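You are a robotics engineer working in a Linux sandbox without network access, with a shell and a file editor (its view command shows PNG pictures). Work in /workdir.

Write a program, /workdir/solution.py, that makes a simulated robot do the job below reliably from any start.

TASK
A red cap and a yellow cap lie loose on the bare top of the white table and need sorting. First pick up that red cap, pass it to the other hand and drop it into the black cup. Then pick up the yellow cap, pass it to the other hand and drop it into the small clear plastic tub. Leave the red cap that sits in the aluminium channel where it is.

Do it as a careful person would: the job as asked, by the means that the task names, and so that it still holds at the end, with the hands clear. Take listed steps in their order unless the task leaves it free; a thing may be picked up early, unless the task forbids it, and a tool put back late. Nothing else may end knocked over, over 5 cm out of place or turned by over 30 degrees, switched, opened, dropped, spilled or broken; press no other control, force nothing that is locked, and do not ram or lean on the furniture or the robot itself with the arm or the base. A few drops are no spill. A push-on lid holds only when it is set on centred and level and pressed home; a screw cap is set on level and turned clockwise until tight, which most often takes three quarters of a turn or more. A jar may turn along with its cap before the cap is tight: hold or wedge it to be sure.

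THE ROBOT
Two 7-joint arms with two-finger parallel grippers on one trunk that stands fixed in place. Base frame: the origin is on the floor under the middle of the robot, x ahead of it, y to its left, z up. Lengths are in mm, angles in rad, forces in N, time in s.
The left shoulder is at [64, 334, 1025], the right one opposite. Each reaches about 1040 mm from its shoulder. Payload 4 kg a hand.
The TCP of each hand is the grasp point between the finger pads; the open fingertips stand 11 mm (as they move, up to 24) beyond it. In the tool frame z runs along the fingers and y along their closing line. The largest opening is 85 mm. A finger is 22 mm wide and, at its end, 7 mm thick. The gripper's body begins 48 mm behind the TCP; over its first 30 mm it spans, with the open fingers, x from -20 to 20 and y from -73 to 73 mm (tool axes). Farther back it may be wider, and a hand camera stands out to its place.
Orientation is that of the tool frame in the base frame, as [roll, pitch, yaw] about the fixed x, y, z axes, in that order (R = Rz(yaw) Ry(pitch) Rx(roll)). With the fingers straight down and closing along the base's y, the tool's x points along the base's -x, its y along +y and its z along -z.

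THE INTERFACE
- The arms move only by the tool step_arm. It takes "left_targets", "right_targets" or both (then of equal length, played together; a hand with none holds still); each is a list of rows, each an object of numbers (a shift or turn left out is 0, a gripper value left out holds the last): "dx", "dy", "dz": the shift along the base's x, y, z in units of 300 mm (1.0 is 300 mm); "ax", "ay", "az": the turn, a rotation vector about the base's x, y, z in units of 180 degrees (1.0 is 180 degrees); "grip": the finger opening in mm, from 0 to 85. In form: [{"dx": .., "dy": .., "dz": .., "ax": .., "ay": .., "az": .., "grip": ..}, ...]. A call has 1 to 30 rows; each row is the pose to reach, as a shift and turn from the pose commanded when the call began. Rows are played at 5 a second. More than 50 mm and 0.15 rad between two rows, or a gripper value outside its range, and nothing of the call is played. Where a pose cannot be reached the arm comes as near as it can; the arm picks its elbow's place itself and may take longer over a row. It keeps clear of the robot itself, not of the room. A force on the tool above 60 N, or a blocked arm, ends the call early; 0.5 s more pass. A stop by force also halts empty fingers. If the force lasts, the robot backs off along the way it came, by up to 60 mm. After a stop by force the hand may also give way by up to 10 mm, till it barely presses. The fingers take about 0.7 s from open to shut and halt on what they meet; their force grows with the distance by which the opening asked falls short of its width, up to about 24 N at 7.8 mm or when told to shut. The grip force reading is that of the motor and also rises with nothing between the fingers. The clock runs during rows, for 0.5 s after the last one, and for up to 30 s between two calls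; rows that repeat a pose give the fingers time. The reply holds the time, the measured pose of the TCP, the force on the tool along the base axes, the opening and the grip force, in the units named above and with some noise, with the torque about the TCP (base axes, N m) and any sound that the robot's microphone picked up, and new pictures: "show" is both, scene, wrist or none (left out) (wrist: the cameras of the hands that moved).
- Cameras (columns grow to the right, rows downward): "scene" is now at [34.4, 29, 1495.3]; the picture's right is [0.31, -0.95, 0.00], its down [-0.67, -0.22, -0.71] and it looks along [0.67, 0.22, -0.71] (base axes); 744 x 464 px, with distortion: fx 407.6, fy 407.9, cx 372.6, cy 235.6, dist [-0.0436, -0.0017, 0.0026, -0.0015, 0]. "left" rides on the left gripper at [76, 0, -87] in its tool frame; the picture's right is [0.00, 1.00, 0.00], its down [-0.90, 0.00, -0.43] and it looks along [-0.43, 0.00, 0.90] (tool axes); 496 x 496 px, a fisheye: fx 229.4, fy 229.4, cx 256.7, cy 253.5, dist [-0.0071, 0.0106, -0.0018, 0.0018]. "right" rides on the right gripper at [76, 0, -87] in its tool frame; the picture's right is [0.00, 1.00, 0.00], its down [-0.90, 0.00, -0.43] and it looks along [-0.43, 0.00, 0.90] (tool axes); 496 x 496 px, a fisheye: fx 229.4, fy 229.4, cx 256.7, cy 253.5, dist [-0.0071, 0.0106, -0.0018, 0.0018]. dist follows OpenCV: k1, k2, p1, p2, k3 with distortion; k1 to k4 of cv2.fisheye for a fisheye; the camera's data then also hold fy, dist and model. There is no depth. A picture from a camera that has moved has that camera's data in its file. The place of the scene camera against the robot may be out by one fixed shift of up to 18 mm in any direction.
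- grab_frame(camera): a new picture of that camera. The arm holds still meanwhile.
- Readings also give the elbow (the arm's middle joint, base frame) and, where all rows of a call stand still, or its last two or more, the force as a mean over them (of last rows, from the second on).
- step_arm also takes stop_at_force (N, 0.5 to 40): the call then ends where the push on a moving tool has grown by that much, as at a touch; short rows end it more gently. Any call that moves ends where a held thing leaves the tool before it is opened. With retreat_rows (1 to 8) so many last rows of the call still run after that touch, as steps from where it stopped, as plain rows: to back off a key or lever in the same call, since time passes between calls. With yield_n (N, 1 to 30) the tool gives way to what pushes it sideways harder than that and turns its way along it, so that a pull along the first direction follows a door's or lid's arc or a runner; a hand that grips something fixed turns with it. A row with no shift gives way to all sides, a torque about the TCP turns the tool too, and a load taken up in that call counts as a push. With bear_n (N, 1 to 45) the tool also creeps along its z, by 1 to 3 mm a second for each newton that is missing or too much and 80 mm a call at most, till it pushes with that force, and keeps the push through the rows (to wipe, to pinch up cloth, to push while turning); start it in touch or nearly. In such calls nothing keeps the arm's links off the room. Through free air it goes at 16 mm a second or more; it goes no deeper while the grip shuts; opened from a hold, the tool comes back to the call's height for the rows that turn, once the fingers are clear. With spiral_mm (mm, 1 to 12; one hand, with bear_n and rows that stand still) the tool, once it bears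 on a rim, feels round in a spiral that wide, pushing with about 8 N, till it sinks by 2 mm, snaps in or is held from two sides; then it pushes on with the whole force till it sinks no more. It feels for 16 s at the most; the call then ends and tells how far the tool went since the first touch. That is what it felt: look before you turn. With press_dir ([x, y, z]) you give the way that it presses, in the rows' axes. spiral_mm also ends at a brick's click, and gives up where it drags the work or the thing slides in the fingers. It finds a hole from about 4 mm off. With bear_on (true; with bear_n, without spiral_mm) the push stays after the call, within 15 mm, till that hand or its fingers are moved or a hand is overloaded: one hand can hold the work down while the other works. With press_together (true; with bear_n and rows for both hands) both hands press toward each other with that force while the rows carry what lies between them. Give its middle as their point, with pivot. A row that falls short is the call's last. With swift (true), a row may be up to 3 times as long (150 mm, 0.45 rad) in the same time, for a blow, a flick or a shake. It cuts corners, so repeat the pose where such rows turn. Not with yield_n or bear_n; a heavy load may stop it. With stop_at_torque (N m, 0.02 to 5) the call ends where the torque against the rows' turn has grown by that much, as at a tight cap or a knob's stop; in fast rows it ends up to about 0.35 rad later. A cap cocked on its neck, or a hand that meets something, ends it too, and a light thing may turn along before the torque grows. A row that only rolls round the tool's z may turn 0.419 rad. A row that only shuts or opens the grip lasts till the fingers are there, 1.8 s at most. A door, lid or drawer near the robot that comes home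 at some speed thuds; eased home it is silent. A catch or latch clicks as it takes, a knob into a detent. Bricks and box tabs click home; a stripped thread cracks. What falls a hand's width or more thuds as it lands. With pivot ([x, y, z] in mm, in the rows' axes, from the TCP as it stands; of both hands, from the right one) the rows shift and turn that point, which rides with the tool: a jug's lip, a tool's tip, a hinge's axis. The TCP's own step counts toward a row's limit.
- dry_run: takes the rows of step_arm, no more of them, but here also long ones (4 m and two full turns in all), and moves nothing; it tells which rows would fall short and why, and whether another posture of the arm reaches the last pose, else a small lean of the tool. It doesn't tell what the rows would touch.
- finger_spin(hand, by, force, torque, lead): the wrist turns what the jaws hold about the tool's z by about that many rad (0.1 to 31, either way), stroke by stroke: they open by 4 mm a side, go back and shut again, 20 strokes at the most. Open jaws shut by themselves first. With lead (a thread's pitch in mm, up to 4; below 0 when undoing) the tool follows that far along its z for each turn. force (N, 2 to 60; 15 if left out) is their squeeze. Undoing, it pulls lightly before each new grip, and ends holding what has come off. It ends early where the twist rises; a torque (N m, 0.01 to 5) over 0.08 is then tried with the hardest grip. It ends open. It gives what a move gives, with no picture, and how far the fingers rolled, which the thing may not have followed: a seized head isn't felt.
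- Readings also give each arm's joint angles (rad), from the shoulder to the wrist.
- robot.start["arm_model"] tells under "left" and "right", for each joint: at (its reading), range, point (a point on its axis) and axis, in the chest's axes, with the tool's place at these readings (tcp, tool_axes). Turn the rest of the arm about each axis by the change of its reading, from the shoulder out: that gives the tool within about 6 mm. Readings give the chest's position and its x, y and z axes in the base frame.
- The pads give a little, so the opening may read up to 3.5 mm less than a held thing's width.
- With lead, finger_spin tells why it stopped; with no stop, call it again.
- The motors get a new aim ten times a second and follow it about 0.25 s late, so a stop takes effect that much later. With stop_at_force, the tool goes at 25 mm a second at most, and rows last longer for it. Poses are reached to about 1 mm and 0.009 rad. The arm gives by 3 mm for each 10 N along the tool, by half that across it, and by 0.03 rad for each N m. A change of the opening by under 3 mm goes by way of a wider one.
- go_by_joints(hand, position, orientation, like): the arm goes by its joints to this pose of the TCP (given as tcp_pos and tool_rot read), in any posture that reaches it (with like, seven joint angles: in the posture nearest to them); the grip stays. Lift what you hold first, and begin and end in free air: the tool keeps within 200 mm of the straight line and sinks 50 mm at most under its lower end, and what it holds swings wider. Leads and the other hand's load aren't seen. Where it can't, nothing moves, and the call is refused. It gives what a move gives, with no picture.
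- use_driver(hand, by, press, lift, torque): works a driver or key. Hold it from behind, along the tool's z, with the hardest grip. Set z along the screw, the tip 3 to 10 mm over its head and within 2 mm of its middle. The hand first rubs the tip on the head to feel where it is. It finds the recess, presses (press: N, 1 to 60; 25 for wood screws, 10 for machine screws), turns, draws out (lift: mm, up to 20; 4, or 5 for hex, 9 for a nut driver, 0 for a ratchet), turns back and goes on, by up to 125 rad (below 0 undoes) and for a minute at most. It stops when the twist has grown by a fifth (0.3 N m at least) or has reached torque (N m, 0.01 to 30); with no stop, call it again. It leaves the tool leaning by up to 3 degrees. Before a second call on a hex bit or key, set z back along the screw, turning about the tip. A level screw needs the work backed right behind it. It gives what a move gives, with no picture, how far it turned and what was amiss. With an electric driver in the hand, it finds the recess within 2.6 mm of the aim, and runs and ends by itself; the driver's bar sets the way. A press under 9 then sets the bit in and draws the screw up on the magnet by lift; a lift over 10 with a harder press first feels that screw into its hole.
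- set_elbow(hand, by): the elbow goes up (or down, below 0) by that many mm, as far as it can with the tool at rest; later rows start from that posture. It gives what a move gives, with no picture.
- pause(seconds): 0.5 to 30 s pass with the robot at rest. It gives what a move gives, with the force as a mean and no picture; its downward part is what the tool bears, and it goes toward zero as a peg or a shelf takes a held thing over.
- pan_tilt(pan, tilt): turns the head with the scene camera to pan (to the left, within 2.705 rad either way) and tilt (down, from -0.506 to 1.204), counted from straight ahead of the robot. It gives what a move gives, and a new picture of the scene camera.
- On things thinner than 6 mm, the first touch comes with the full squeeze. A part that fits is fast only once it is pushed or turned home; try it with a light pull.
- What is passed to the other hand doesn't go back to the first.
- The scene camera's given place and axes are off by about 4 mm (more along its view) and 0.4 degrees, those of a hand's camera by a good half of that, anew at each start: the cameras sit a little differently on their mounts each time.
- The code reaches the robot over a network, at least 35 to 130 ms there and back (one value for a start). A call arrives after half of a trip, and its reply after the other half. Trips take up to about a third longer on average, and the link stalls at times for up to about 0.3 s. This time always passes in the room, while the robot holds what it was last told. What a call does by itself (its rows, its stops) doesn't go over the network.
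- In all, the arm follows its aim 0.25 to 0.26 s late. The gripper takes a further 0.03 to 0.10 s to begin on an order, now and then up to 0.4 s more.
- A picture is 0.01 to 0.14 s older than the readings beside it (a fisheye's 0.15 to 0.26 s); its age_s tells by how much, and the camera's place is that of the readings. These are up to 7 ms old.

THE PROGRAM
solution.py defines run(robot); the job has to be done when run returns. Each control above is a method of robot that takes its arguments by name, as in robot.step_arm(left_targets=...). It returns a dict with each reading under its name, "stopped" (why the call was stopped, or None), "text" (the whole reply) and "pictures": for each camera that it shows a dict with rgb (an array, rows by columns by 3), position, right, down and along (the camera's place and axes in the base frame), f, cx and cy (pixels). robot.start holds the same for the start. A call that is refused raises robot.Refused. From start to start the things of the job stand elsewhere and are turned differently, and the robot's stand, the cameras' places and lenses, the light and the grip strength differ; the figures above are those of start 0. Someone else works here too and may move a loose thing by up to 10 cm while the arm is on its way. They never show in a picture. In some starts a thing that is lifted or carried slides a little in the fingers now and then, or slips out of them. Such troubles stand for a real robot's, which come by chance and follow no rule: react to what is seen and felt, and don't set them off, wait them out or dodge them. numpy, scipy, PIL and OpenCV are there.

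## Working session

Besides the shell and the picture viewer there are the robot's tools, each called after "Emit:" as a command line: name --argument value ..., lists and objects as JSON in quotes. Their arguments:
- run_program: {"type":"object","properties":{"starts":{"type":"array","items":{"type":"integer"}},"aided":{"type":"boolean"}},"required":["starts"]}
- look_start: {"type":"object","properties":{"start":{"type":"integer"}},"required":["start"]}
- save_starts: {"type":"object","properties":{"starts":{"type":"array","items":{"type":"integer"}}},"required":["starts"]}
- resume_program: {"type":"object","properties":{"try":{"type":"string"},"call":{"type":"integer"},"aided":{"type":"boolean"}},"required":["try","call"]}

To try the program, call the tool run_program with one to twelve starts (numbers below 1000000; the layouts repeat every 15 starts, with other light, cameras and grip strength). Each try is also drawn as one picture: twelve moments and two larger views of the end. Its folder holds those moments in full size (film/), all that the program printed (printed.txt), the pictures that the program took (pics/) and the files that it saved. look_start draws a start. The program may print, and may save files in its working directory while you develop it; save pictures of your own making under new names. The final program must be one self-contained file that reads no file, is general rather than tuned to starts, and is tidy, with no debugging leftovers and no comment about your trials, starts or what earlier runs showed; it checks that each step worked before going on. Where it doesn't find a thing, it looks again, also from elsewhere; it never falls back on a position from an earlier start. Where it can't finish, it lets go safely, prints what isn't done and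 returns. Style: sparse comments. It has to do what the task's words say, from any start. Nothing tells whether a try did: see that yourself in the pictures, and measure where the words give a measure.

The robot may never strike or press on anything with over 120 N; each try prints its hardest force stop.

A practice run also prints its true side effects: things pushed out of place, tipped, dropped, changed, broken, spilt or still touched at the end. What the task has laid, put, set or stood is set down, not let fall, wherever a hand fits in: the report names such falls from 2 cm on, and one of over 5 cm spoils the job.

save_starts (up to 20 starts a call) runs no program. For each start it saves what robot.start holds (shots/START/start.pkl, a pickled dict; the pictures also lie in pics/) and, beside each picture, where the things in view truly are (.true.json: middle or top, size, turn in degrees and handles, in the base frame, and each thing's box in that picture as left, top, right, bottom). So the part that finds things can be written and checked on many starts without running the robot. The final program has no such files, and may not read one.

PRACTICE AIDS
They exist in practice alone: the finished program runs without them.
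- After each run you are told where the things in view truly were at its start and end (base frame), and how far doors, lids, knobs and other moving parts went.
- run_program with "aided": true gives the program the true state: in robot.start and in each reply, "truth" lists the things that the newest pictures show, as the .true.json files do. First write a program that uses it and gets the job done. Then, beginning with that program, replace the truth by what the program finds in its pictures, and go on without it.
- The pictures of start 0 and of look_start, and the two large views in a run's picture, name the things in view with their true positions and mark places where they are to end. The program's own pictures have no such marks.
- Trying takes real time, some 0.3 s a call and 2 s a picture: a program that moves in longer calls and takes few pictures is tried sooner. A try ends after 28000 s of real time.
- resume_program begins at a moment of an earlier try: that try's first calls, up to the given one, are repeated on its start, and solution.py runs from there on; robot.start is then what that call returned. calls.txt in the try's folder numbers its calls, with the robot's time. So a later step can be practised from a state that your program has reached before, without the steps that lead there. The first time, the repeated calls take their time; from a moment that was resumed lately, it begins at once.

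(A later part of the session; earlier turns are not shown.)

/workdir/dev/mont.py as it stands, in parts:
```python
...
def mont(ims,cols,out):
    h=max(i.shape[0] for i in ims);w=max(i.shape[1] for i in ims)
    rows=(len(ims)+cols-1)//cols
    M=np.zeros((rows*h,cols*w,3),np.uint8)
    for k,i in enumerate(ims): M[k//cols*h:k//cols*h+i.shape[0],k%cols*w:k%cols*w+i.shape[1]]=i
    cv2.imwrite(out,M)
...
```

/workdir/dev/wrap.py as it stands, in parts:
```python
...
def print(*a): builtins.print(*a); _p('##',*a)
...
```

Emit:
run_program --starts '[35,36,37,38,39,40,41,42,43,44,45,46]'

```text
start 35: the program ran to its end; ended at 162 s after 81 calls; force stops 0; side effects: none; picture: runs/020_start35/film.png
truly, at the start (base frame, mm): red plastic cap middle [665.0, 297.0, 855.0], turned 175.0 degrees; sorting cup middle [799.0, -264.0, 882.0], turned 95.0 degrees; yellow plastic cap middle [604.0, 123.0, 855.0], turned -69.0 degrees; spare parts box middle [611.0, -69.0, 880.0], turned -122.0 degrees
truly, at the end (base frame, mm): red plastic cap middle [806.0, -252.0, 859.0], turned 151.0 degrees; sorting cup middle [799.0, -264.0, 882.0], turned 95.0 degrees; yellow plastic cap middle [606.0, -63.0, 859.0], turned -57.0 degrees; spare parts box middle [611.0, -69.0, 880.0], turned -122.0 degrees
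truly, parts that move: top left table drawer slides from 0 (shut) to 380 (open) mm: 0 at the start, 0 to 0 on the way, 0 at the end; vacuum regulator knob turns from -60 (shut) to 60 (open) degrees: -0 at the start, -0 to -0 on the way, -0 at the end; top right table drawer slides from 0 (shut) to 380 (open) mm: 0 at the start, 0 to 0 on the way, 0 at the end

start 36: the program ran to its end; ended at 178 s after 95 calls; force stops 0; side effects: none; picture: runs/020_start36/film.png
truly, at the start (base frame, mm): red plastic cap middle [552.0, 411.0, 855.0], turned 34.0 degrees; sorting cup middle [762.0, -261.0, 882.0], turned 156.0 degrees; yellow plastic cap middle [689.0, 126.0, 855.0], turned 80.0 degrees; spare parts box middle [603.0, 128.0, 880.0], turned 90.0 degrees
truly, at the end (base frame, mm): red plastic cap middle [769.0, -265.0, 859.0], turned 179.0 degrees; sorting cup middle [762.0, -261.0, 882.0], turned 156.0 degrees; yellow plastic cap middle [616.0, 136.0, 859.0], turned 166.0 degrees; spare parts box middle [603.0, 128.0, 880.0], turned 90.0 degrees; sensor cable middle [670.0, -643.0, 838.0]
truly, parts that move: top left table drawer slides from 0 (shut) to 380 (open) mm: 0 at the start, 0 to 0 on the way, 0 at the end; vacuum regulator knob turns from -60 (shut) to 60 (open) degrees: -0 at the start, -0 to -0 on the way, -0 at the end; top right table drawer slides from 0 (shut) to 380 (open) mm: 0 at the start, 0 to 0 on the way, 0 at the end; pen release button slides from 0 (shut) to 2 (open) mm: -0 at the start, -0 to -0 on the way, -0 at the end
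Setback with the red cap: the cap slipped out of the fingers.

start 37: the program ran to its end; ended at 159 s after 81 calls; force stops 0; side effects: none; picture: runs/020_start37/film.png
truly, at the start (base frame, mm): red plastic cap middle [707.0, 274.0, 855.0], turned -88.0 degrees; sorting cup middle [742.0, -332.0, 882.0], turned 15.0 degrees; yellow plastic cap middle [519.0, 157.0, 855.0], turned -127.0 degrees; spare parts box middle [625.0, 0.0, 880.0], turned 179.0 degrees
truly, at the end (base frame, mm): sorting cup middle [742.0, -332.0, 882.0], turned 15.0 degrees; yellow plastic cap middle [624.0, -2.0, 859.0], turned 93.0 degrees; spare parts box middle [625.0, 0.0, 880.0], turned 179.0 degrees
truly, parts that move: top left table drawer slides from 0 (shut) to 380 (open) mm: 0 at the start, 0 to 0 on the way, 0 at the end; pen release button slides from 0 (shut) to 2 (open) mm: -0 at the start, -0 to -0 on the way, -0 at the end; vacuum regulator knob turns from -60 (shut) to 60 (open) degrees: -0 at the start, -0 to -0 on the way, -0 at the end; top right table drawer slides from 0 (shut) to 380 (open) mm: 0 at the start, 0 to 0 on the way, 0 at the end

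start 38: the program ran to its end; ended at 160 s after 81 calls; force stops 0; side effects: none; picture: runs/020_start38/film.png
truly, at the start (base frame, mm): red plastic cap middle [694.0, 79.0, 855.0], turned -175.0 degrees; sorting cup middle [736.0, -202.0, 882.0], turned -133.0 degrees; yellow plastic cap middle [521.0, -17.0, 855.0], turned -134.0 degrees; spare parts box middle [583.0, 116.0, 880.0], turned 90.0 degrees
truly, at the end (base frame, mm): sorting cup middle [736.0, -202.0, 882.0], turned -134.0 degrees; yellow plastic cap middle [598.0, 107.0, 859.0], turned 155.0 degrees; spare parts box middle [583.0, 116.0, 880.0], turned 90.0 degrees; sensor cable middle [670.0, -643.0, 838.0]
truly, parts that move: pen release button slides from 0 (shut) to 2 (open) mm: -0 at the start, -0 to -0 on the way, -0 at the end; vacuum regulator knob turns from -60 (shut) to 60 (open) degrees: -0 at the start, -0 to -0 on the way, -0 at the end; top right table drawer slides from 0 (shut) to 380 (open) mm: 0 at the start, 0 to 0 on the way, 0 at the end

start 39: the program ran to its end; ended at 164 s after 83 calls; force stops 0; side effects: none; picture: runs/020_start39/film.png
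truly, at the start (base frame, mm): red plastic cap middle [634.0, 399.0, 855.0], turned -29.0 degrees; sorting cup middle [816.0, -186.0, 882.0], turned -63.0 degrees; yellow plastic cap middle [749.0, 232.0, 855.0], turned -130.0 degrees; spare parts box middle [631.0, -122.0, 880.0], turned 30.0 degrees
truly, at the end (base frame, mm): sorting cup middle [816.0, -186.0, 882.0], turned -63.0 degrees; yellow plastic cap middle [629.0, -121.0, 859.0], turned -59.0 degrees; spare parts box middle [631.0, -122.0, 880.0], turned 30.0 degrees; sensor cable middle [670.0, -643.0, 838.0]
truly, parts that move: top left table drawer slides from 0 (shut) to 380 (open) mm: 0 at the start, 0 to 0 on the way, 0 at the end; pen release button slides from 0 (shut) to 2 (open) mm: -0 at the start, -0 to -0 on the way, -0 at the end; vacuum regulator knob turns from -60 (shut) to 60 (open) degrees: -0 at the start, -0 to -0 on the way, -0 at the end; top right table drawer slides from 0 (shut) to 380 (open) mm: 0 at the start, 0 to 0 on the way, 0 at the end

start 40: the program ran to its end; ended at 155 s after 81 calls; force stops 0; side effects: none; picture: runs/020_start40/film.png
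truly, at the start (base frame, mm): red plastic cap middle [742.0, 135.0, 855.0], turned 168.0 degrees; sorting cup middle [763.0, -306.0, 882.0], turned -46.0 degrees; yellow plastic cap middle [591.0, 265.0, 855.0], turned -46.0 degrees; spare parts box middle [553.0, -234.0, 880.0], turned 110.0 degrees
truly, at the end (base frame, mm): sorting cup middle [763.0, -306.0, 882.0], turned -46.0 degrees; yellow plastic cap middle [553.0, -236.0, 859.0], turned 21.0 degrees; spare parts box middle [553.0, -234.0, 880.0], turned 110.0 degrees
truly, parts that move: pen release button slides from 0 (shut) to 2 (open) mm: -0 at the start, -0 to -0 on the way, -0 at the end; top left table drawer slides from 0 (shut) to 380 (open) mm: 0 at the start, 0 to 0 on the way, 0 at the end; vacuum regulator knob turns from -60 (shut) to 60 (open) degrees: -0 at the start, -0 to -0 on the way, -0 at the end; top right table drawer slides from 0 (shut) to 380 (open) mm: 0 at the start, 0 to 0 on the way, 0 at the end

start 41: the program ran to its end; ended at 157 s after 77 calls; force stops 0; side effects: none; picture: runs/020_start41/film.png
truly, at the start (base frame, mm): red plastic cap middle [604.0, 271.0, 855.0], turned -122.0 degrees; sorting cup middle [820.0, -198.0, 882.0], turned -44.0 degrees; yellow plastic cap middle [720.0, 305.0, 855.0], turned 57.0 degrees; spare parts box middle [604.0, 6.0, 880.0], turned -112.0 degrees
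truly, at the end (base frame, mm): sorting cup middle [820.0, -198.0, 882.0], turned -44.0 degrees; yellow plastic cap middle [604.0, 9.0, 859.0], turned 161.0 degrees; spare parts box middle [604.0, 6.0, 880.0], turned -112.0 degrees
truly, parts that move: top left table drawer slides from 0 (shut) to 380 (open) mm: 0 at the start, 0 to 0 on the way, 0 at the end; vacuum regulator knob turns from -60 (shut) to 60 (open) degrees: -0 at the start, -0 to -0 on the way, -0 at the end; top right table drawer slides from 0 (shut) to 380 (open) mm: 0 at the start, 0 to 0 on the way, 0 at the end; pen release button slides from 0 (shut) to 2 (open) mm: -0 at the start, -0 to -0 on the way, -0 at the end

start 42: the program ran to its end; ended at 165 s after 85 calls; force stops 0; side effects: none; picture: runs/020_start42/film.png
truly, at the start (base frame, mm): red plastic cap middle [581.0, 121.0, 855.0], turned 158.0 degrees; sorting cup middle [817.0, -278.0, 882.0], turned 137.0 degrees; yellow plastic cap middle [606.0, 238.0, 855.0], turned 163.0 degrees; spare parts box middle [582.0, -6.0, 880.0], turned -40.0 degrees
truly, at the end (base frame, mm): sorting cup middle [817.0, -278.0, 882.0], turned 137.0 degrees; yellow plastic cap middle [584.0, -6.0, 859.0], turned -133.0 degrees; spare parts box middle [582.0, -6.0, 880.0], turned -40.0 degrees; sensor cable middle [670.0, -643.0, 838.0]
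truly, parts that move: vacuum regulator knob turns from -60 (shut) to 60 (open) degrees: -0 at the start, -0 to -0 on the way, -0 at the end; top right table drawer slides from 0 (shut) to 380 (open) mm: 0 at the start, 0 to 0 on the way, 0 at the end; top left table drawer slides from 0 (shut) to 380 (open) mm: 0 at the start, 0 to 0 on the way, 0 at the end

start 43: the program ran to its end; ended at 156 s after 80 calls; force stops 0; side effects: none; picture: runs/020_start43/film.png
truly, at the start (base frame, mm): red plastic cap middle [530.0, 325.0, 855.0], turned 112.0 degrees; sorting cup middle [737.0, -253.0, 882.0], turned -135.0 degrees; yellow plastic cap middle [496.0, 5.0, 858.0], turned -142.0 degrees; spare parts box middle [585.0, -137.0, 880.0], turned -4.0 degrees
truly, at the end (base frame, mm): sorting cup middle [737.0, -253.0, 882.0], turned -135.0 degrees; yellow plastic cap middle [583.0, -137.0, 859.0], turned 86.0 degrees; spare parts box middle [585.0, -137.0, 880.0], turned -4.0 degrees
truly, parts that move: top left table drawer slides from 0 (shut) to 380 (open) mm: 0 at the start, 0 to 0 on the way, 0 at the end; vacuum regulator knob turns from -60 (shut) to 60 (open) degrees: -0 at the start, -0 to -0 on the way, -0 at the end; top right table drawer slides from 0 (shut) to 380 (open) mm: 0 at the start, 0 to 0 on the way, 0 at the end

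start 44: the program ran to its end; ended at 198 s after 104 calls; force stops 0; side effects: none; picture: runs/020_start44/film.png
truly, at the start (base frame, mm): red plastic cap middle [645.0, 261.0, 855.0], turned 55.0 degrees; sorting cup middle [851.0, -223.0, 882.0], turned -57.0 degrees; yellow plastic cap middle [614.0, -36.0, 855.0], turned -114.0 degrees; spare parts box middle [671.0, -225.0, 880.0], turned -66.0 degrees
truly, at the end (base frame, mm): sorting cup middle [851.0, -223.0, 882.0], turned -57.0 degrees; yellow plastic cap middle [671.0, -223.0, 859.0], turned 22.0 degrees; spare parts box middle [671.0, -225.0, 880.0], turned -66.0 degrees
truly, parts that move: top left table drawer slides from 0 (shut) to 380 (open) mm: 0 at the start, 0 to 0 on the way, 0 at the end; vacuum regulator knob turns from -60 (shut) to 60 (open) degrees: -0 at the start, -0 to -0 on the way, -0 at the end; top right table drawer slides from 0 (shut) to 380 (open) mm: 0 at the start, 0 to 0 on the way, 0 at the end
Setback with the yellow cap: the cap slipped out of the fingers.

start 45: the program ran to its end; ended at 164 s after 88 calls; force stops 0; side effects: none; picture: runs/020_start45/film.png
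truly, at the start (base frame, mm): red plastic cap middle [661.0, 419.0, 855.0], turned -152.0 degrees; sorting cup middle [765.0, -143.0, 882.0], turned -29.0 degrees; yellow plastic cap middle [515.0, 161.0, 855.0], turned -170.0 degrees; spare parts box middle [612.0, -3.0, 880.0], turned -19.0 degrees; clear tape strip middle [757.0, 112.0, 850.0], turned -90.0 degrees
truly, at the end (base frame, mm): sorting cup middle [765.0, -143.0, 882.0], turned -29.0 degrees; yellow plastic cap middle [613.0, -5.0, 859.0], turned 156.0 degrees; spare parts box middle [612.0, -3.0, 880.0], turned -19.0 degrees; sensor cable middle [670.0, -593.0, 838.0]
truly, parts that move: top left table drawer slides from 0 (shut) to 380 (open) mm: 0 at the start, 0 to 0 on the way, 0 at the end; pen release button slides from 0 (shut) to 2 (open) mm: -0 at the start, -0 to -0 on the way, -0 at the end; vacuum regulator knob turns from -60 (shut) to 60 (open) degrees: -0 at the start, -0 to -0 on the way, -0 at the end; top right table drawer slides from 0 (shut) to 380 (open) mm: 0 at the start, 0 to 0 on the way, 0 at the end

start 46: the program ran to its end; ended at 152 s after 80 calls; force stops 0; side effects: none; picture: runs/020_start46/film.png
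truly, at the start (base frame, mm): red plastic cap middle [759.0, 205.0, 855.0], turned -2.0 degrees; sorting cup middle [873.0, -267.0, 882.0], turned 131.0 degrees; yellow plastic cap middle [653.0, 310.0, 855.0], turned -95.0 degrees; spare parts box middle [641.0, -92.0, 880.0], turned -35.0 degrees
truly, at the end (base frame, mm): sorting cup middle [873.0, -267.0, 882.0], turned 131.0 degrees; yellow plastic cap middle [634.0, -82.0, 859.0], turned 10.0 degrees; spare parts box middle [641.0, -92.0, 880.0], turned -35.0 degrees
truly, parts that move: pen release button slides from 0 (shut) to 2 (open) mm: -0 at the start, -0 to -0 on the way, -0 at the end; top left table drawer slides from 0 (shut) to 380 (open) mm: 0 at the start, 0 to 0 on the way, 0 at the end; vacuum regulator knob turns from -60 (shut) to 60 (open) degrees: -0 at the start, -0 to -0 on the way, -0 at the end; top right table drawer slides from 0 (shut) to 380 (open) mm: 0 at the start, 0 to 0 on the way, 0 at the end
```

```bash
cd /workdir; ls runs | tail -30; ls runs/020_start37/pics; cat dev/mont.py; wc -l solution.py; cat dev/build.sh
```

```text
017_start11
017_start2
017_start4
018_start0
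018_start1
018_start2
019_start23
019_start24
019_start25
019_start26
019_start27
019_start28
019_start29
019_start30
019_start31
019_start32
019_start33
019_start34
020_start35
020_start36
020_start37
020_start38
020_start39
020_start40
020_start41
020_start42
020_start43
020_start44
020_start45
020_start46
000_left.json
000_left.png
000_right.json
000_right.png
000_scene.json
000_scene.png
006_scene.json
006_scene.png
007_scene.json
007_scene.png
010_left.json
010_left.png
012_left.json
012_left.png
015_left.json
015_left.png
029_right.json
029_right.png
043_right.json
043_right.png
045_right.json
045_right.png
053_right.json
053_right.png
055_scene.json
055_scene.png
056_scene.json
056_scene.png
060_left.json
060_left.png
063_left.json
063_left.png
066_left.json
066_left.png
069_left.json
069_left.png
079_right.json
079_right.png
092_right.json
092_right.png
094_right.json
094_right.png
100_right.json
100_right.png
import sys,cv2,numpy as np
def mont(ims,cols,out):
    h=max(i.shape[0] for i in ims);w=max(i.shape[1] for i in ims)
    rows=(len(ims)+cols-1)//cols
    M=np.zeros((rows*h,cols*w,3),np.uint8)
    for k,i in enumerate(ims): M[k//cols*h:k//cols*h+i.shape[0],k%cols*w:k%cols*w+i.shape[1]]=i
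    cv2.imwrite(out,M)
if __name__=='__main__':
    mont([cv2.imread(f) for f in sys.argv[3:]],int(sys.argv[2]),sys.argv[1])
856 solution.py
#!/bin/sh
cd /workdir
if [ "$1" = final ]; then cat dev/part1.py dev/part2.py > solution.py
else cat dev/part1.py dev/part2.py dev/wrap.py $1 > solution.py; fi
python3 -m py_compile solution.py
```

```bash
cd /workdir; cat > /tmp/m.py <<'E'
import sys,glob,os,cv2
sys.path.insert(0,'/workdir/dev')
from mont import mont
run=sys.argv[1]
ims=[]
for d in sorted(glob.glob(f'/workdir/runs/{run}_start*'),key=lambda s:int(s.split('start')[-1])):
    fs=sorted(glob.glob(d+'/pics/*.png'))
    fs=[f for f in fs if not os.path.basename(f).startswith('000')]
    names=[os.path.basename(f) for f in fs]
    groups=[i for i in range(1,len(names)) if 'scene' in names[i] and 'scene' not in names[i-1]]
    print(d[-10:],[ (names[i-1],names[i]) for i in groups],names[-1])
E
python3 /tmp/m.py 020; cat solution.py
```

```text
20_start35 [('051_right.png', '054_scene.png')] 101_right.png
20_start36 [('017_left.png', '027_scene.png'), ('071_right.png', '073_scene.png')] 117_right.png
20_start37 [('053_right.png', '055_scene.png')] 100_right.png
20_start38 [('054_right.png', '057_scene.png')] 102_left.png
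20_start39 [('055_right.png', '057_scene.png')] 102_right.png
20_start40 [('054_right.png', '056_scene.png')] 101_right.png
20_start41 [('051_right.png', '054_scene.png')] 097_right.png
20_start42 [('059_right.png', '061_scene.png')] 104_right.png
20_start43 [('051_right.png', '054_scene.png')] 099_right.png
20_start44 [('054_right.png', '057_scene.png'), ('069_left.png', '083_scene.png')] 127_right.png
20_start45 [('056_right.png', '059_scene.png')] 107_right.png
20_start46 [('052_right.png', '055_scene.png')] 100_right.png
"""Pick up each loose cap, pass it to the other hand and drop it into its container.

Lengths are in mm and angles in degrees, in the robot's base frame.
"""
from collections import namedtuple
from contextlib import suppress
from itertools import product

import cv2
import numpy as np
from scipy import fft, ndimage
from scipy.spatial.transform import Rotation

JOBS = (("red", "cup"), ("yellow", "tub"))
TITLE = {"red": "red cap", "yellow": "yellow cap", "cup": "black cup", "tub": "clear tub"}
ATTEMPTS = 8

TABLE = 850.0
AREA = (430.0, 1100.0, -520.0, 750.0)  # ranges of x and y that are searched
FRONT = 640.0  # the table's front edge may be in the fingers' way up to this x
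RIM = {"cup": TABLE + 64, "tub": TABLE + 60}
DEPTH = {"cup": 0.0, "tub": 35.0}  # how far the fingers dip in before they open
CAP = (15.0, 12.0, 4.0)  # half length, half width, corner radius
TUB = (79.0, 43.0, 24.0)
TUB_FLOOR = 4.0
CHANNEL = (80.0, 17.0, 2.0)
CUP_RADIUS = 32.0
FLANGE = 5.0
HUE = {"red": (-0.6, 0.3), "yellow": (0.42, 1.25)}
TINTS = (0.5, 0.36, 0.25, 0.17, 0.11)

# A cap's outline from above, its height and the misfit allowed at each of the tints.
LYING = (CAP, FLANGE, (3.5, 3.0, 1.8, 1.3, 1.1))
ON_EDGE = (((15.0, 3.0, 2.0), 23.0, (2.5,) * 5), ((12.0, 3.0, 2.0), 28.0, (2.5,) * 5))

SIDE = {"left": 1, "right": -1}
SHOULDER = {hand: np.array([64.0, 334.0 * side, 1025.0]) for hand, side in SIDE.items()}
PARK = {hand: np.array([420.0, 470.0 * side, 1160.0]) for hand, side in SIDE.items()}
POSTURE = [-0.4, 0.3, 0.0, 1.3, 0.0, 1.55, 0.4]
WRIST = 310.0  # from the TCP back to the wrist's centre
REACH = 724.0  # from the shoulder to the wrist's centre
CLEAR = 80.0  # fingertips this far above the table pass over the cup and the tub
MEETING_HEIGHT = TABLE + 155
EMPTY = 4.0  # below this opening the fingers hold nothing
ACROSS = (17.0, 37.0)  # openings at which the fingers hold a cap by its edges
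UP = np.array([0.0, 0.0, 1.0])

Thing = namedtuple("Thing", "xy yaw score on_edge", defaults=[False])
Pose = namedtuple("Pose", "position axes")
Grasp = namedtuple("Grasp", "pose yaw lean span opening")
Hold = namedtuple("Hold", "underside lean square")


class Setback(Exception):
    """A step did not work, but may on another attempt."""


class DeadEnd(Exception):
    """The job cannot go on."""


def unit(degrees):
    angle = np.radians(degrees)
    return np.stack([np.cos(angle), np.sin(angle)], -1)


def wrap(degrees, period=360):
    return (degrees + period / 2) % period - period / 2


def gap(a, b):
    return float(np.linalg.norm(np.subtract(a, b)))


def at_height(xy, z):
    xy = np.asarray(xy, float)
    return np.concatenate([xy, np.full(xy.shape[:-1] + (1,), z)], -1)


def grid(xs, ys):
    return np.stack(np.meshgrid(xs, ys), -1).reshape(-1, 2)


def turned(xy, yaw):
    return np.asarray(xy) @ unit(np.array([yaw, yaw + 90]))


def outline(shape, count=24):
    """Points, normal angles and weights along a rounded rectangle."""
    a, b, radius = shape
    angles = (np.arange(4 * count) + 0.5) * 90 / count
    parts = [(np.sign(unit(angles)) * [a - radius, b - radius] + radius * unit(angles), angles, 0.45)]
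    line = np.linspace(-1, 1, 2 * count)[:, None]
    for sign in (1, -1):
        parts.append(([sign * a, 0] + line * [0, b - radius], np.zeros(len(line)), 0.125))
        parts.append(([0, sign * b] + line * [a - radius, 0], np.full(len(line), 90), 0.15))
    return (np.vstack([p for p, _, _ in parts]), np.hstack([n for _, n, _ in parts]),
            np.hstack([np.full(len(p), w / len(p)) for p, _, w in parts]))


class View:
    """A white-balanced picture with its camera's geometry."""

    def __init__(self, picture):
        self.position = np.array(picture["position"], float)
        self.axes = np.array([picture[k] for k in ("right", "down", "along")], float)
        self.focal = np.array([picture["f"], picture.get("fy", picture["f"])])
        self.centre = np.array([picture["cx"], picture["cy"]])
        self.dist = np.array(picture["dist"], float)
        self.fisheye = picture["model"] == "fisheye"
        rgb = cv2.GaussianBlur(picture["rgb"].astype(np.float32), (0, 0), 0.6)
        grey = rgb.mean(2)
        low, high = np.percentile(grey, (78, 95))
        white = np.median(rgb[(grey >= low) & (grey <= high)], 0)
        rgb *= 200 / np.maximum(white, 1)
        red, green, blue = cv2.split(rgb)
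        self.grey = rgb.mean(2)
        self.tint = (red - blue) / (np.maximum(red, blue) + 20)
        self.hue = (green - blue) / np.maximum(red - blue, 1)

    def project(self, points):
        x, y, z = np.moveaxis((points - self.position) @ self.axes.T, -1, 0)
        k = self.dist
        if self.fisheye:
            radius = np.hypot(x, y) + 1e-9
            angle = np.arctan2(radius, z)
            scale = angle * np.polyval([*k[::-1], 1], angle ** 2) / radius
            u, v = x * scale, y * scale
        else:
            z = np.maximum(z, 0.6 * np.hypot(x, y) + 1e-9)
            x, y = x / z, y / z
            r2 = x * x + y * y
            scale = np.polyval([k[4], k[1], k[0], 1], r2)
            u = x * scale + 2 * k[2] * x * y + k[3] * (r2 + 2 * x * x)
            v = y * scale + 2 * k[3] * x * y + k[2] * (r2 + 2 * y * y)
        return np.stack([u, v], -1) * self.focal + self.centre

    def cast(self, pixels, origin, normal=UP):
        """Where the rays through these pixels meet a plane; None if any misses it."""
        matrix = np.vstack([np.c_[np.diag(self.focal), self.centre], UP])
        model = cv2.fisheye if self.fisheye else cv2
        flat = model.undistortPoints(np.asarray(pixels, float).reshape(-1, 1, 2), matrix, self.dist)
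        rays = at_height(flat[:, 0], 1.0) @ self.axes
        depth = (origin - self.position) @ normal / (rays @ normal + 1e-12)
        return self.position + rays * depth[:, None] if depth.min() > 0 else None

    def sample(self, layer, points):
        columns, rows = np.moveaxis(self.project(points), -1, 0)
        return ndimage.map_coordinates(layer, [rows, columns], order=1)

    def coloured(self, colour, level):
        low, high = HUE[colour]
        return ((self.tint > level) & (self.hue > low) & (self.hue < high)).astype(np.uint8)


def distinct(things, spacing):
    kept = []
    for thing in sorted(things, key=lambda t: -t.score):
        if all(gap(thing.xy, other.xy) > spacing for other in kept):
            kept.append(thing)
    return kept


def cap_shapes(view, colour, base, axes, stance=LYING):
    """Blobs shaped like a cap that rests on the plane of the first two axes, best fit first."""
    (a, b, radius), height, tolerances = stance
    normals, yaws = np.arange(0, 360, 10), np.arange(180)
    extent = np.abs(unit(normals - yaws[:, None])) @ [a - radius, b - radius] + radius
    basis = np.c_[unit(normals), np.ones(len(normals))]
    origin = base + height / 2 * axes[:, 2]
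    eye = (view.position - origin) @ axes
    fits = []
    for level, tolerance in zip(TINTS, tolerances):
        contours, _ = cv2.findContours(view.coloured(colour, level), cv2.RETR_LIST, cv2.CHAIN_APPROX_SIMPLE)
        for contour in contours:
            hull = cv2.convexHull(contour)
            area = cv2.contourArea(hull)
            if not 25 < area < 6000 or cv2.contourArea(contour) < 0.55 * area:
                continue
            points = view.cast(hull, origin, axes[:, 2])
            if points is None:
                continue
            flat = (points - origin) @ axes[:, :2]
            slant = (flat.mean(0) - eye[:2]) / eye[2]
            measured = (flat @ unit(normals).T).max(0) - np.abs(unit(normals) @ slant) * height / 2
            excess = (measured - extent).T
            fit = np.linalg.lstsq(basis, excess, rcond=None)[0]
            misfit = np.std(excess - basis @ fit, axis=0) + 0.4 * np.abs(fit[2] + 0.4)
            best = misfit.argmin()
            if misfit[best] < tolerance:
                fits.append(Thing(fit[:2, best], float(yaws[best]), -misfit[best]))
    return distinct(fits, 18)


def find_caps(view, colour):
    """Caps of this colour that have table around them."""
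    shapes = cap_shapes(view, colour, TABLE * UP, np.eye(3))
    for stance in ON_EDGE:
        for cap in cap_shapes(view, colour, TABLE * UP, np.eye(3), stance):
            core = at_height(cap.xy + grid(range(-8, 9), range(-8, 9)), TABLE + 13)
            if view.sample(view.tint, core).max() > 0.47:
                shapes.append(cap._replace(score=cap.score - 1, on_edge=True))
    caps = []
    for cap in distinct(shapes, 27):
        if not (AREA[0] < cap.xy[0] < AREA[1] and AREA[2] < cap.xy[1] < AREA[3]):
            continue
        ring = at_height(cap.xy + 30 * unit(np.arange(0, 360, 10)), TABLE)
        bare = (view.sample(view.grey, ring) > 45) & (np.abs(view.sample(view.tint, ring)) < 0.16)
        if bare.mean() > 0.3:
            caps.append(cap)
    return caps


def channel_round(view, cap):
    """How much a short dark bar runs out from both sides of this cap."""
    yaws = np.arange(0, 360, 6)

    def brightness(along, across):
        points = cap.xy + np.array([turned(grid(along, across), yaw) for yaw in yaws])
        return np.log(view.sample(view.grey, at_height(points, TABLE + 3)).mean(1) + 10)

    near = (24, 29, 34, 39)
    bar = brightness(near, (-8, -4, 0, 4, 8))
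    around = np.min([brightness(near, (33, 37)), brightness(near, (-33, -37)),
                     brightness((94, 100), (-5, 0, 5))], 0)
    contrast = (around - bar).reshape(2, -1).min(0)
    return Thing(cap.xy, float(yaws[contrast.argmax()]), float(contrast.max()))


def find_ledge(view, xy):
    """Points on the raised strip along the table's front edge, if it is near xy."""
    xs = xy[0] + np.arange(-50.0, 25.0)
    ys = xy[1] + np.r_[-70:-24:2.0, 24:70:2.0]
    spots = np.stack(np.meshgrid(xs, ys, indexing="ij"), -1)
    shade = np.log(view.sample(view.grey, at_height(spots, TABLE + 1)) + 10)
    step = np.percentile(shade[3:] - shade[:-3], 35, axis=1)
    rows = np.flatnonzero(step > 0.1)
    if xy[0] > FRONT or not len(rows):
        return np.zeros((0, 3))
    return at_height(grid(xs[rows[-1]] + 1 - np.arange(0, 18, 3), xy[1] + np.arange(-45, 45, 3)), TABLE + 2.5)


def find_hose(view, xy):
    """Points on the blue hose near xy."""
    spots = at_height(xy + grid(range(-44, 45, 2), range(-44, 45, 2)), TABLE + 4)
    return spots[(view.sample(view.tint, spots) < -0.19) & (view.sample(view.grey, spots) > 40)]


def find_cup(view, near=None, radius=0.0):
    """The best match of a dark upright cylinder against the table."""
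    normals = unit(np.arange(0, 360, 10))
    shrink = (view.position[2] - RIM["cup"]) / (view.position[2] - TABLE)
    shade = np.log(view.grey + 25)

    def scores(centres, margin):
        feet = view.position[:2] + (centres - view.position[:2]) * shrink
        top = centres[:, None] + CUP_RADIUS * normals
        foot = feet[:, None] + CUP_RADIUS * shrink * normals
        edge = np.where((((foot - top) * normals).sum(-1) > 0)[..., None], foot, top)
        outer, inner = (view.sample(shade, at_height(edge + s * normals, RIM["cup"])) for s in (margin, -margin))
        return np.clip((outer - inner) / 0.7, -1, 1).mean(1)

    centres = grid(np.arange(AREA[0], AREA[1], 5), np.arange(AREA[2], AREA[3], 5))
    if near is not None:
        centres = centres[np.linalg.norm(centres - near, axis=1) < radius]
    inside = view.sample(view.grey, at_height(centres[:, None] + 20 * normals[::6], RIM["cup"]))
    centres = centres[(np.median(inside, 1) < 55) & (inside.min(1) > 0)]
    if not len(centres):
        return Thing(np.zeros(2), 0.0, 0.0)
    coarse = scores(centres, 6)
    centres = centres[coarse.argmax()] + grid(np.arange(-9, 9.1, 0.5), np.arange(-9, 9.1, 0.5))
    fine = sum(scores(centres, margin) for margin in (1.2, 2.5, 4)) / 3
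    return Thing(centres[fine.argmax()], 0.0, float(coarse.max()))


def find_tub(view, near=None, radius=0.0):
    """The best match of the tub's rim among the picture's faint colourless edges."""
    step, border = 2.0, 45
    half = np.array([175, 250] if near is None else [border + int(radius / step)] * 2)
    middle = np.array([700.0, 0.0]) if near is None else near
    xs, ys = (c + step * np.arange(-h, h) for c, h in zip(middle, half))
    points = at_height(np.stack(np.meshgrid(xs, ys, indexing="ij"), -1), RIM["tub"])
    grey = view.sample(view.grey, points)
    usable = (grey > 48) & (np.abs(view.sample(view.tint, points)) < 0.2)
    usable = cv2.erode(usable.astype(np.uint8), np.ones((7, 7)))

    def blur(layer, mm):
        return cv2.GaussianBlur(layer, (0, 0), mm / step)

    detail = np.log(grey + 10)
    detail -= blur(detail, 2.5)
    gx, gy = (cv2.Sobel(detail, cv2.CV_32F, *order) / (8 * step) for order in ((0, 1), (1, 0)))
    energy = blur(gx * gx + gy * gy, 1.5)
    direction = blur(gx * gx - gy * gy, 1.5) + 2j * blur(gx * gy, 1.5)
    spectrum = fft.fft2(1.5 * usable * direction / (energy + 0.5 * blur(energy, 4) + 1e-6))
    rim, normals, weights = outline(TUB)
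    best = Thing(middle, 0.0, -1.0)
    for yaw in range(0, 180, 4):
        template = np.zeros(grey.shape, np.complex64)
        cells = np.rint(turned(rim, yaw) / step).astype(int)
        np.add.at(template, tuple(cells.T), weights * np.exp(2j * np.radians(normals + yaw)))
        match = fft.ifft2(spectrum * fft.fft2(template).conj()).real[border:-border, border:-border]
        i, j = np.unravel_index(match.argmax(), match.shape)
        if match[i, j] > best.score:
            best = Thing(np.array([xs[i + border], ys[j + border]]), float(yaw), float(match[i, j]))
    return best


FINDERS = {"cup": (find_cup, 0.8), "tub": (find_tub, 0.55)}
FREE_SPOTS = grid(np.arange(650.0, 741, 30), np.arange(80.0, 261, 30))


def lies_in(view, colour, name, container):
    """Whether a cap's worth of this colour shows inside a container seen from above."""
    spots = grid(np.arange(-66.0, 67), np.arange(-32.0, 33))
    if name == "cup":
        points = at_height(container.xy + spots[np.linalg.norm(spots, axis=1) < 28], RIM["cup"])
    else:
        points = at_height(container.xy + turned(spots, container.yaw), TABLE + FLANGE)
    shown = view.sample(view.coloured(colour, 0.11), points) & (view.sample(view.grey, points) > 12)
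< truncated lines 333-561 >
...se(hand).position, PARK[hand]) > 20]
        if away:
            self.travel({hand: Pose(PARK[hand], pointing_down(0)) for hand in away}, opening=85)

    def unwind(self):
        self.move({hand: Pose(PARK[hand], self.pose(hand).axes) for hand in SIDE}, step=40, rest=0)
        for hand in SIDE:
            self.reset_posture(hand, PARK[hand])


class Sorter:
    """The job, with what is known so far of the table."""

    def __init__(self, robot):
        self.arms = Arms(robot)
        self.places = {}
        self.failed = []
        self.held = None

    def spot(self, view, name, near=None):
        """Find a thing in a picture and remember its place."""
        if name in FINDERS:
            finder, least = FINDERS[name]
            found = [thing for thing in [finder(view, near, 130)] if thing.score > least]
        else:
            found = self.loose_caps(view, name)
        if not found:
            return None
        self.places[name] = max(found, key=lambda t: t.score - (0 if near is None else gap(t.xy, near) / 100))
        return self.places[name]

    def loose_caps(self, view, colour):
        """The caps in a picture, without the one that sits in the channel."""
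        caps = find_caps(view, colour)
        if colour == "red" and not view.fisheye:
            for bar in [channel_round(view, cap) for cap in caps]:
                if bar.score > max(0.5, self.places.get("channel", bar).score - 0.3):
                    self.places["channel"] = bar
        if caps and "channel" in self.places:
            distances = [gap(cap.xy, self.places["channel"].xy) for cap in caps]
            if colour == "red" and min(distances) < 70:
                caps.pop(int(np.argmin(distances)))
        return caps

    def views(self):
        """Pictures of the table: from the head first, then from the hands."""
        arms = self.arms
        for pan, tilt in ((0.0, 0.8), (0.45, 0.9), (-0.45, 0.9)):
            arms.call("pan_tilt", pan=pan, tilt=tilt)
            yield arms.look("scene")
        for hand in [arms.holder] if arms.holder else SIDE:
            for x, y in ((600, 260), (820, 260), (800, -20), (600, -30)):
                yield self.view_from_above(hand, np.array([x, y * SIDE[hand]]), TABLE + 230)
            arms.park(hand)

    def survey(self, wanted):
        """Look afresh until the wanted things are found or there is nowhere left to look from."""
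        unseen = set(TITLE)
        for name in set(wanted) | set(HUE):
            self.places.pop(name, None)
        for view in self.views():
            unseen -= {name for name in TITLE if name in unseen and self.spot(view, name)}
            if unseen.isdisjoint(wanted):
                break
        self.arms.park(*SIDE)

    def view_from_above(self, hand, xy, height, yaw=None):
        self.arms.travel({hand: reaching(hand, at_height(xy, height), (45, 0, 24), yaw)}, opening=85)
        return self.arms.look(hand)

    def inspect(self, hand, name):
        """Centre a hand's camera over a thing; return the thing and the picture."""
        for height in (125, 135, 220, 135):
            aim = self.places[name]
            view = self.view_from_above(hand, aim.xy, TABLE + height + 10 * (name in RIM),
                                        aim.yaw + 90 if name == "tub" else None)
            thing = self.spot(view, name, aim.xy)
            if thing and gap(thing.xy, aim.xy) < 50:
                return thing, view
        raise Setback(f"the {hand} camera does not find the {TITLE[name]}")

    def surroundings(self, hand, colour):
        """Look closely at a cap and at what stands near it; return the points to keep clear of."""
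        for name in RIM:
            if name in self.places and gap(self.places[name].xy, self.places[colour].xy) < 200:
                with suppress(Setback):
                    self.inspect(hand, name)
        cap, view = self.inspect(hand, colour)
        obstacles = np.vstack([body_points(name, thing) for name, thing in self.places.items() if name != colour])
        bumps = np.vstack([find_ledge(view, cap.xy), find_hose(view, cap.xy)])
        return obstacles[np.linalg.norm(obstacles[:, :2] - cap.xy, axis=1) < 160], bumps

    def follow(self, hand, colour, limit):
        """Look at a lying cap again; tell how far it is from where it was last seen."""
        before = self.places[colour]
        if before.on_edge:
            return np.zeros(3)
        cap = self.spot(self.arms.look(hand), colour, before.xy)
        if not cap or gap(cap.xy, before.xy) > limit:
            raise Setback(f"the {TITLE[colour]} is not where it was")
        return at_height(cap.xy - before.xy, 0)

    def floor_under(self, cap):
        return TABLE + TUB_FLOOR * ("tub" in self.places and outside_tub(self.places["tub"], cap.xy) < -12)

    def approach(self, hand, colour):
        """Bring the open fingers to just above a cap."""
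        arms = self.arms
        obstacles, bumps = self.surroundings(hand, colour)
        cap = self.places[colour]
        grasp = plan_grasp(hand, cap, self.floor_under(cap), obstacles, bumps, self.failed)
        arms.travel({hand: raised(grasp.pose, CLEAR)}, opening=grasp.opening)
        pose = shifted(grasp.pose, self.follow(hand, colour, 12))
        cap = self.places[colour]
        self.failed.append((cap.xy, grasp.yaw))
        if arms.move({hand: raised(pose, 20)}, step=5, touch=4):
            raise Setback("the hand met something above the cap")
        self.follow(hand, colour, 9)
        arms.settle(hand, raised(pose, 20))
        return cap, grasp._replace(pose=pose)

    def pick(self, hand, colour):
        """Feel for the table beside a cap, then close the fingertips on its flange and lift it."""
        arms = self.arms
        cap, grasp = self.approach(hand, colour)
        touched = arms.move({hand: raised(arms.pose(hand), -29)}, step=2, rest=0, touch=4)
        if not touched or arms.pose(hand).position[2] - grasp.pose.position[2] > FLANGE - 0.7:
            raise Setback("the fingertips did not reach the table beside the cap")
        growth = finger_length(grasp.span) - finger_length(grasp.opening)
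        arms.move({hand: shifted(arms.pose(hand), (0.2 - growth * grasp.pose.axes[2, 2]) * UP)})
        arms.grip(hand, 0)
        if not ACROSS[0] < arms.opening(hand) < ACROSS[1]:
            raise Setback("the fingers did not close on the cap's edges")
        pose = arms.pose(hand)
        underside = (at_height(cap.xy, self.floor_under(cap)) - pose.position) @ pose.axes
        self.held = Hold(underside * [1, 0, 1], grasp.lean, not cap.on_edge)
        arms.holder = hand
        self.failed.clear()
        del self.places[colour]
        arms.move({hand: raised(pose, CLEAR)}, step=12, rest=1)

    def room_at(self, xy):
        return min([gap(xy, thing.xy) for thing in self.places.values()] + [160])

    def lay_down(self):
        """Set a held cap down on a free part of the table; one held on edge is tilted so that it ends flat."""
        arms, hand = self.arms, self.arms.holder
        if hand:
            xy = max(FREE_SPOTS * [1, SIDE[hand]], key=self.room_at)
            lean = 0 if self.held.square or self.held.lean > 24 else self.held.lean + 36
            pose = reaching(hand, at_height(xy, TABLE + CLEAR), (0, 0, 24), least_lean=lean)
            arms.travel({hand: pose})
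            arms.move({hand: shifted(pose, (25 - CLEAR) * UP)}, step=10, touch=6)
            arms.move({hand: shifted(arms.pose(hand), -28 * UP)}, step=2, rest=0, touch=4)
            arms.holder = None
            arms.grip(hand, 45)

    def meeting_spots(self, ends):
        """The free spots, led by those with most room and with ways to these ends that avoid the tub."""
        def cost(xy):
            total = 0.4 * xy[1] + 0.2 * abs(xy[0] - 710) - self.room_at(xy)
            for end in ends if "tub" in self.places else ():
                total += 3 * np.maximum(50 - outside_tub(self.places["tub"], np.linspace(xy, end, 15)), 0).mean()
            return total

        return sorted(FREE_SPOTS, key=cost)

    def meeting(self, giver, taker, name):
        """Poses that set the hands tip to tip, a little apart, with their fingers crossed at right angles."""
        toward = at_height(unit(-SIDE[giver] * (90 + self.held.lean / 2)), 0)
        level = np.cross(UP, toward) * SIDE[giver]
        giving = np.c_[level, np.cross(toward, level), toward] @ spin([0, 1, 0], self.held.lean)
        taking = np.c_[UP, np.cross(UP, toward), -toward]
        ends = [self.arms.pose(giver).position[:2]] + [self.places[name].xy] * (name != "tub")
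        for xy in self.meeting_spots(ends):
            centre = at_height(xy, MEETING_HEIGHT)
            poses = {giver: Pose(centre - giving @ self.held.underside, giving),
                     taker: Pose(centre + finger_length(27) * toward, taking)}
            poses["left"] = shifted(poses["left"], -45 * SIDE[giver] * toward)
            if all(in_reach(hand, pose) for hand, pose in poses.items()):
                return poses
        raise Setback("the hands cannot meet")

    def pass_over(self, giver, taker, colour, name):
        """Pass the cap in the air. The left hand closes the gap, as there is less room beside the right wrist."""
        arms = self.arms
        poses = self.meeting(giver, taker, name)
        arms.travel(poses, opening=54)
        for depth in (11, 15):
            giving, taking = arms.pose(giver), arms.pose(taker)
            _, across, along = taking.axes.T
            centre = giving.position + giving.axes @ self.held.underside
            shapes = cap_shapes(arms.look(taker), colour, centre, taking.axes)
            offset = next((shape.xy[1] for shape in shapes if np.linalg.norm(shape.xy) < 20), 0.0)
            centre += (offset - np.clip(offset, -2.5, 2.5)) * across
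            way = centre - (finger_length(27) + 10) * along - taking.position
            facing = shifted(arms.pose("left"), SIDE[taker] * way)
            arms.move({"left": facing}, step=12)
            arms.settle("left", facing)
            arms.move({"left": shifted(arms.pose("left"), SIDE[taker] * (10 + depth) * along)}, step=4, touch=6)
            arms.grip(taker, 0)
            if EMPTY < arms.opening(taker) < ACROSS[1]:
                break
            arms.grip(taker, 54)
            arms.move({"left": poses["left"]}, step=12)
        else:
            self.held = self.held._replace(square=False)
            raise Setback("the other hand did not get hold of the cap")
        arms.holder = taker
        arms.grip(giver, 52)

    def drop(self, hand, name):
        """Let the cap go in the mouth of its container."""
        arms = self.arms
        container, _ = self.inspect(hand, name)
        yaw = container.yaw + 90 if name == "tub" else None
        pose = reaching(hand, at_height(container.xy, RIM[name] + 12), (0, 0, 18), yaw)
        arms.move({hand: shifted(pose, 18 * UP)}, step=20)
        if FINDERS[name][0](arms.look(hand), container.xy, 15).score < 0.35:
            raise Setback(f"the {TITLE[name]} has been moved")
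        arms.settle(hand, shifted(pose, 18 * UP))
        if arms.move({hand: shifted(arms.pose(hand), -(18 + DEPTH[name]) * UP)}, step=5, touch=4):
            raise Setback(f"the hand met the {TITLE[name]}")
        arms.holder = None
        arms.grip(hand, arms.opening(hand) + 10)
        arms.move({hand: shifted(pose, 35 * UP)}, step=15, rest=0)

    def arrived(self, hand, colour, name):
        container, view = self.inspect(hand, name)
        return lies_in(view, colour, name, container)

    def recover(self):
        """Back the hands out of wherever they are and park those that are empty."""
        arms = self.arms
        for hand in SIDE:
            if hand != arms.holder and arms.opening(hand) < 33:
                arms.grip(hand, 38)
        for hand in SIDE:
            pose = arms.pose(hand)
            if pose.axes[2, 2] < -0.5 and pose.position[2] < TABLE + CLEAR + 20:
                arms.move({hand: raised(pose, TABLE + CLEAR + 30 - pose.position[2])}, step=15, rest=0)
        if gap(arms.pose("left").position, arms.pose("right").position) < 80:
            arms.withdraw("left", 45)
        arms.park(*SIDE)

    def choose_hands(self, colour, name):
        def stretch(hands):
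            return max(gap(SHOULDER[hand][:2], self.places[thing].xy) for hand, thing in zip(hands, (colour, name)))

        hands = ("left", "right")
        return hands[::-1] if stretch(hands[::-1]) < stretch(hands) - 60 else hands

    def require(self, *names):
        self.survey(names + (() if self.arms.holder else tuple(RIM)))
        for name in names:
            if name not in self.places:
                raise DeadEnd(f"the {TITLE[name]} is not to be found on the table")

    def sort(self, colour, name):
        """Do one cap's steps, taking them up again where a setback has left them."""
        arms, passed = self.arms, False
        self.require(colour, name)
        giver, taker = self.choose_hands(colour, name)
        for attempt in range(ATTEMPTS):
            try:
                if attempt:
                    self.recover()
                    self.require(name)
                    if passed and not arms.holder and self.arrived(taker, colour, name):
                        return
                if not arms.holder:
                    if colour not in self.places:
                        arms.park(*SIDE)
                        self.require(colour, name)
                    self.pick(taker if passed else giver, colour)
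                if not passed:
                    if not self.held.square:
                        self.lay_down()
                        raise Setback("the cap was not held squarely and has been laid down again")
                    self.pass_over(giver, taker, colour, name)
                    passed = True
                    arms.withdraw("left", 45)
                    arms.park(giver)
                self.drop(taker, name)
                if self.arrived(taker, colour, name):
                    return
                print(f"The {TITLE[colour]} does not show in the {TITLE[name]}.")
            except Setback as setback:
                print(f"Setback with the {TITLE[colour]}: {setback}.")
        raise DeadEnd("too many setbacks")


def run(robot):
    sorter = Sorter(robot)
    todo = list(JOBS)
    try:
        sorter.arms.unwind()
        while todo:
            sorter.sort(*todo[0])
            todo.pop(0)
            sorter.arms.park(*SIDE)
    except (Setback, DeadEnd) as trouble:
        print(f"Stopping: {trouble}.")
        for step in (sorter.recover, sorter.lay_down, sorter.recover):
            with suppress(Setback):
                step()
    for colour, name in todo:
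        print(f"Not done: the {TITLE[colour]} has not been passed over and dropped into the {TITLE[name]}.")
```

```bash
cd /workdir; cat > dev/check3.py <<'E'
import sys,glob,os,cv2
sys.path.insert(0,'/workdir/dev')
from mont import mont
run=sys.argv[1]
ims=[]
for d in sorted(glob.glob(f'/workdir/runs/{run}_start*'),key=lambda s:int(s.split('start')[-1])):
    fs=sorted(glob.glob(d+'/pics/*.png'))
    fs=[f for f in fs if not os.path.basename(f).startswith('000')]
    names=[os.path.basename(f) for f in fs]
    groups=[i for i in range(1,len(names)) if 'scene' in names[i] and 'scene' not in names[i-1]]
    n=int(d.split('start')[-1])
    txt=open(d+'/printed.txt').read() if os.path.exists(d+'/printed.txt') else ''
    k=txt.count('Setback with the red')
    g=groups[min(k,len(groups)-1)]
    for f in (fs[g-1],fs[-1]):
        im=cv2.imread(f)[130:370,137:377].copy()
        im=(255*(im/255.)**0.7).astype('uint8')
        cv2.putText(im,f'{n} {os.path.basename(f)[:-4]}',(3,16),0,0.5,(255,0,0),2)
        ims.append(im)
    print(n,repr(txt))
mont(ims,6,'/tmp/a.png')
E
python3 dev/check3.py 020; cat dev/part1.py dev/part2.py | diff - solution.py && echo same
```

```text
35 ''
36 'Setback with the red cap: the cap slipped out of the fingers.\n'
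37 ''
38 ''
39 ''
40 ''
41 ''
42 ''
43 ''
44 'Setback with the yellow cap: the cap slipped out of the fingers.\n'
45 ''
46 ''
same
```

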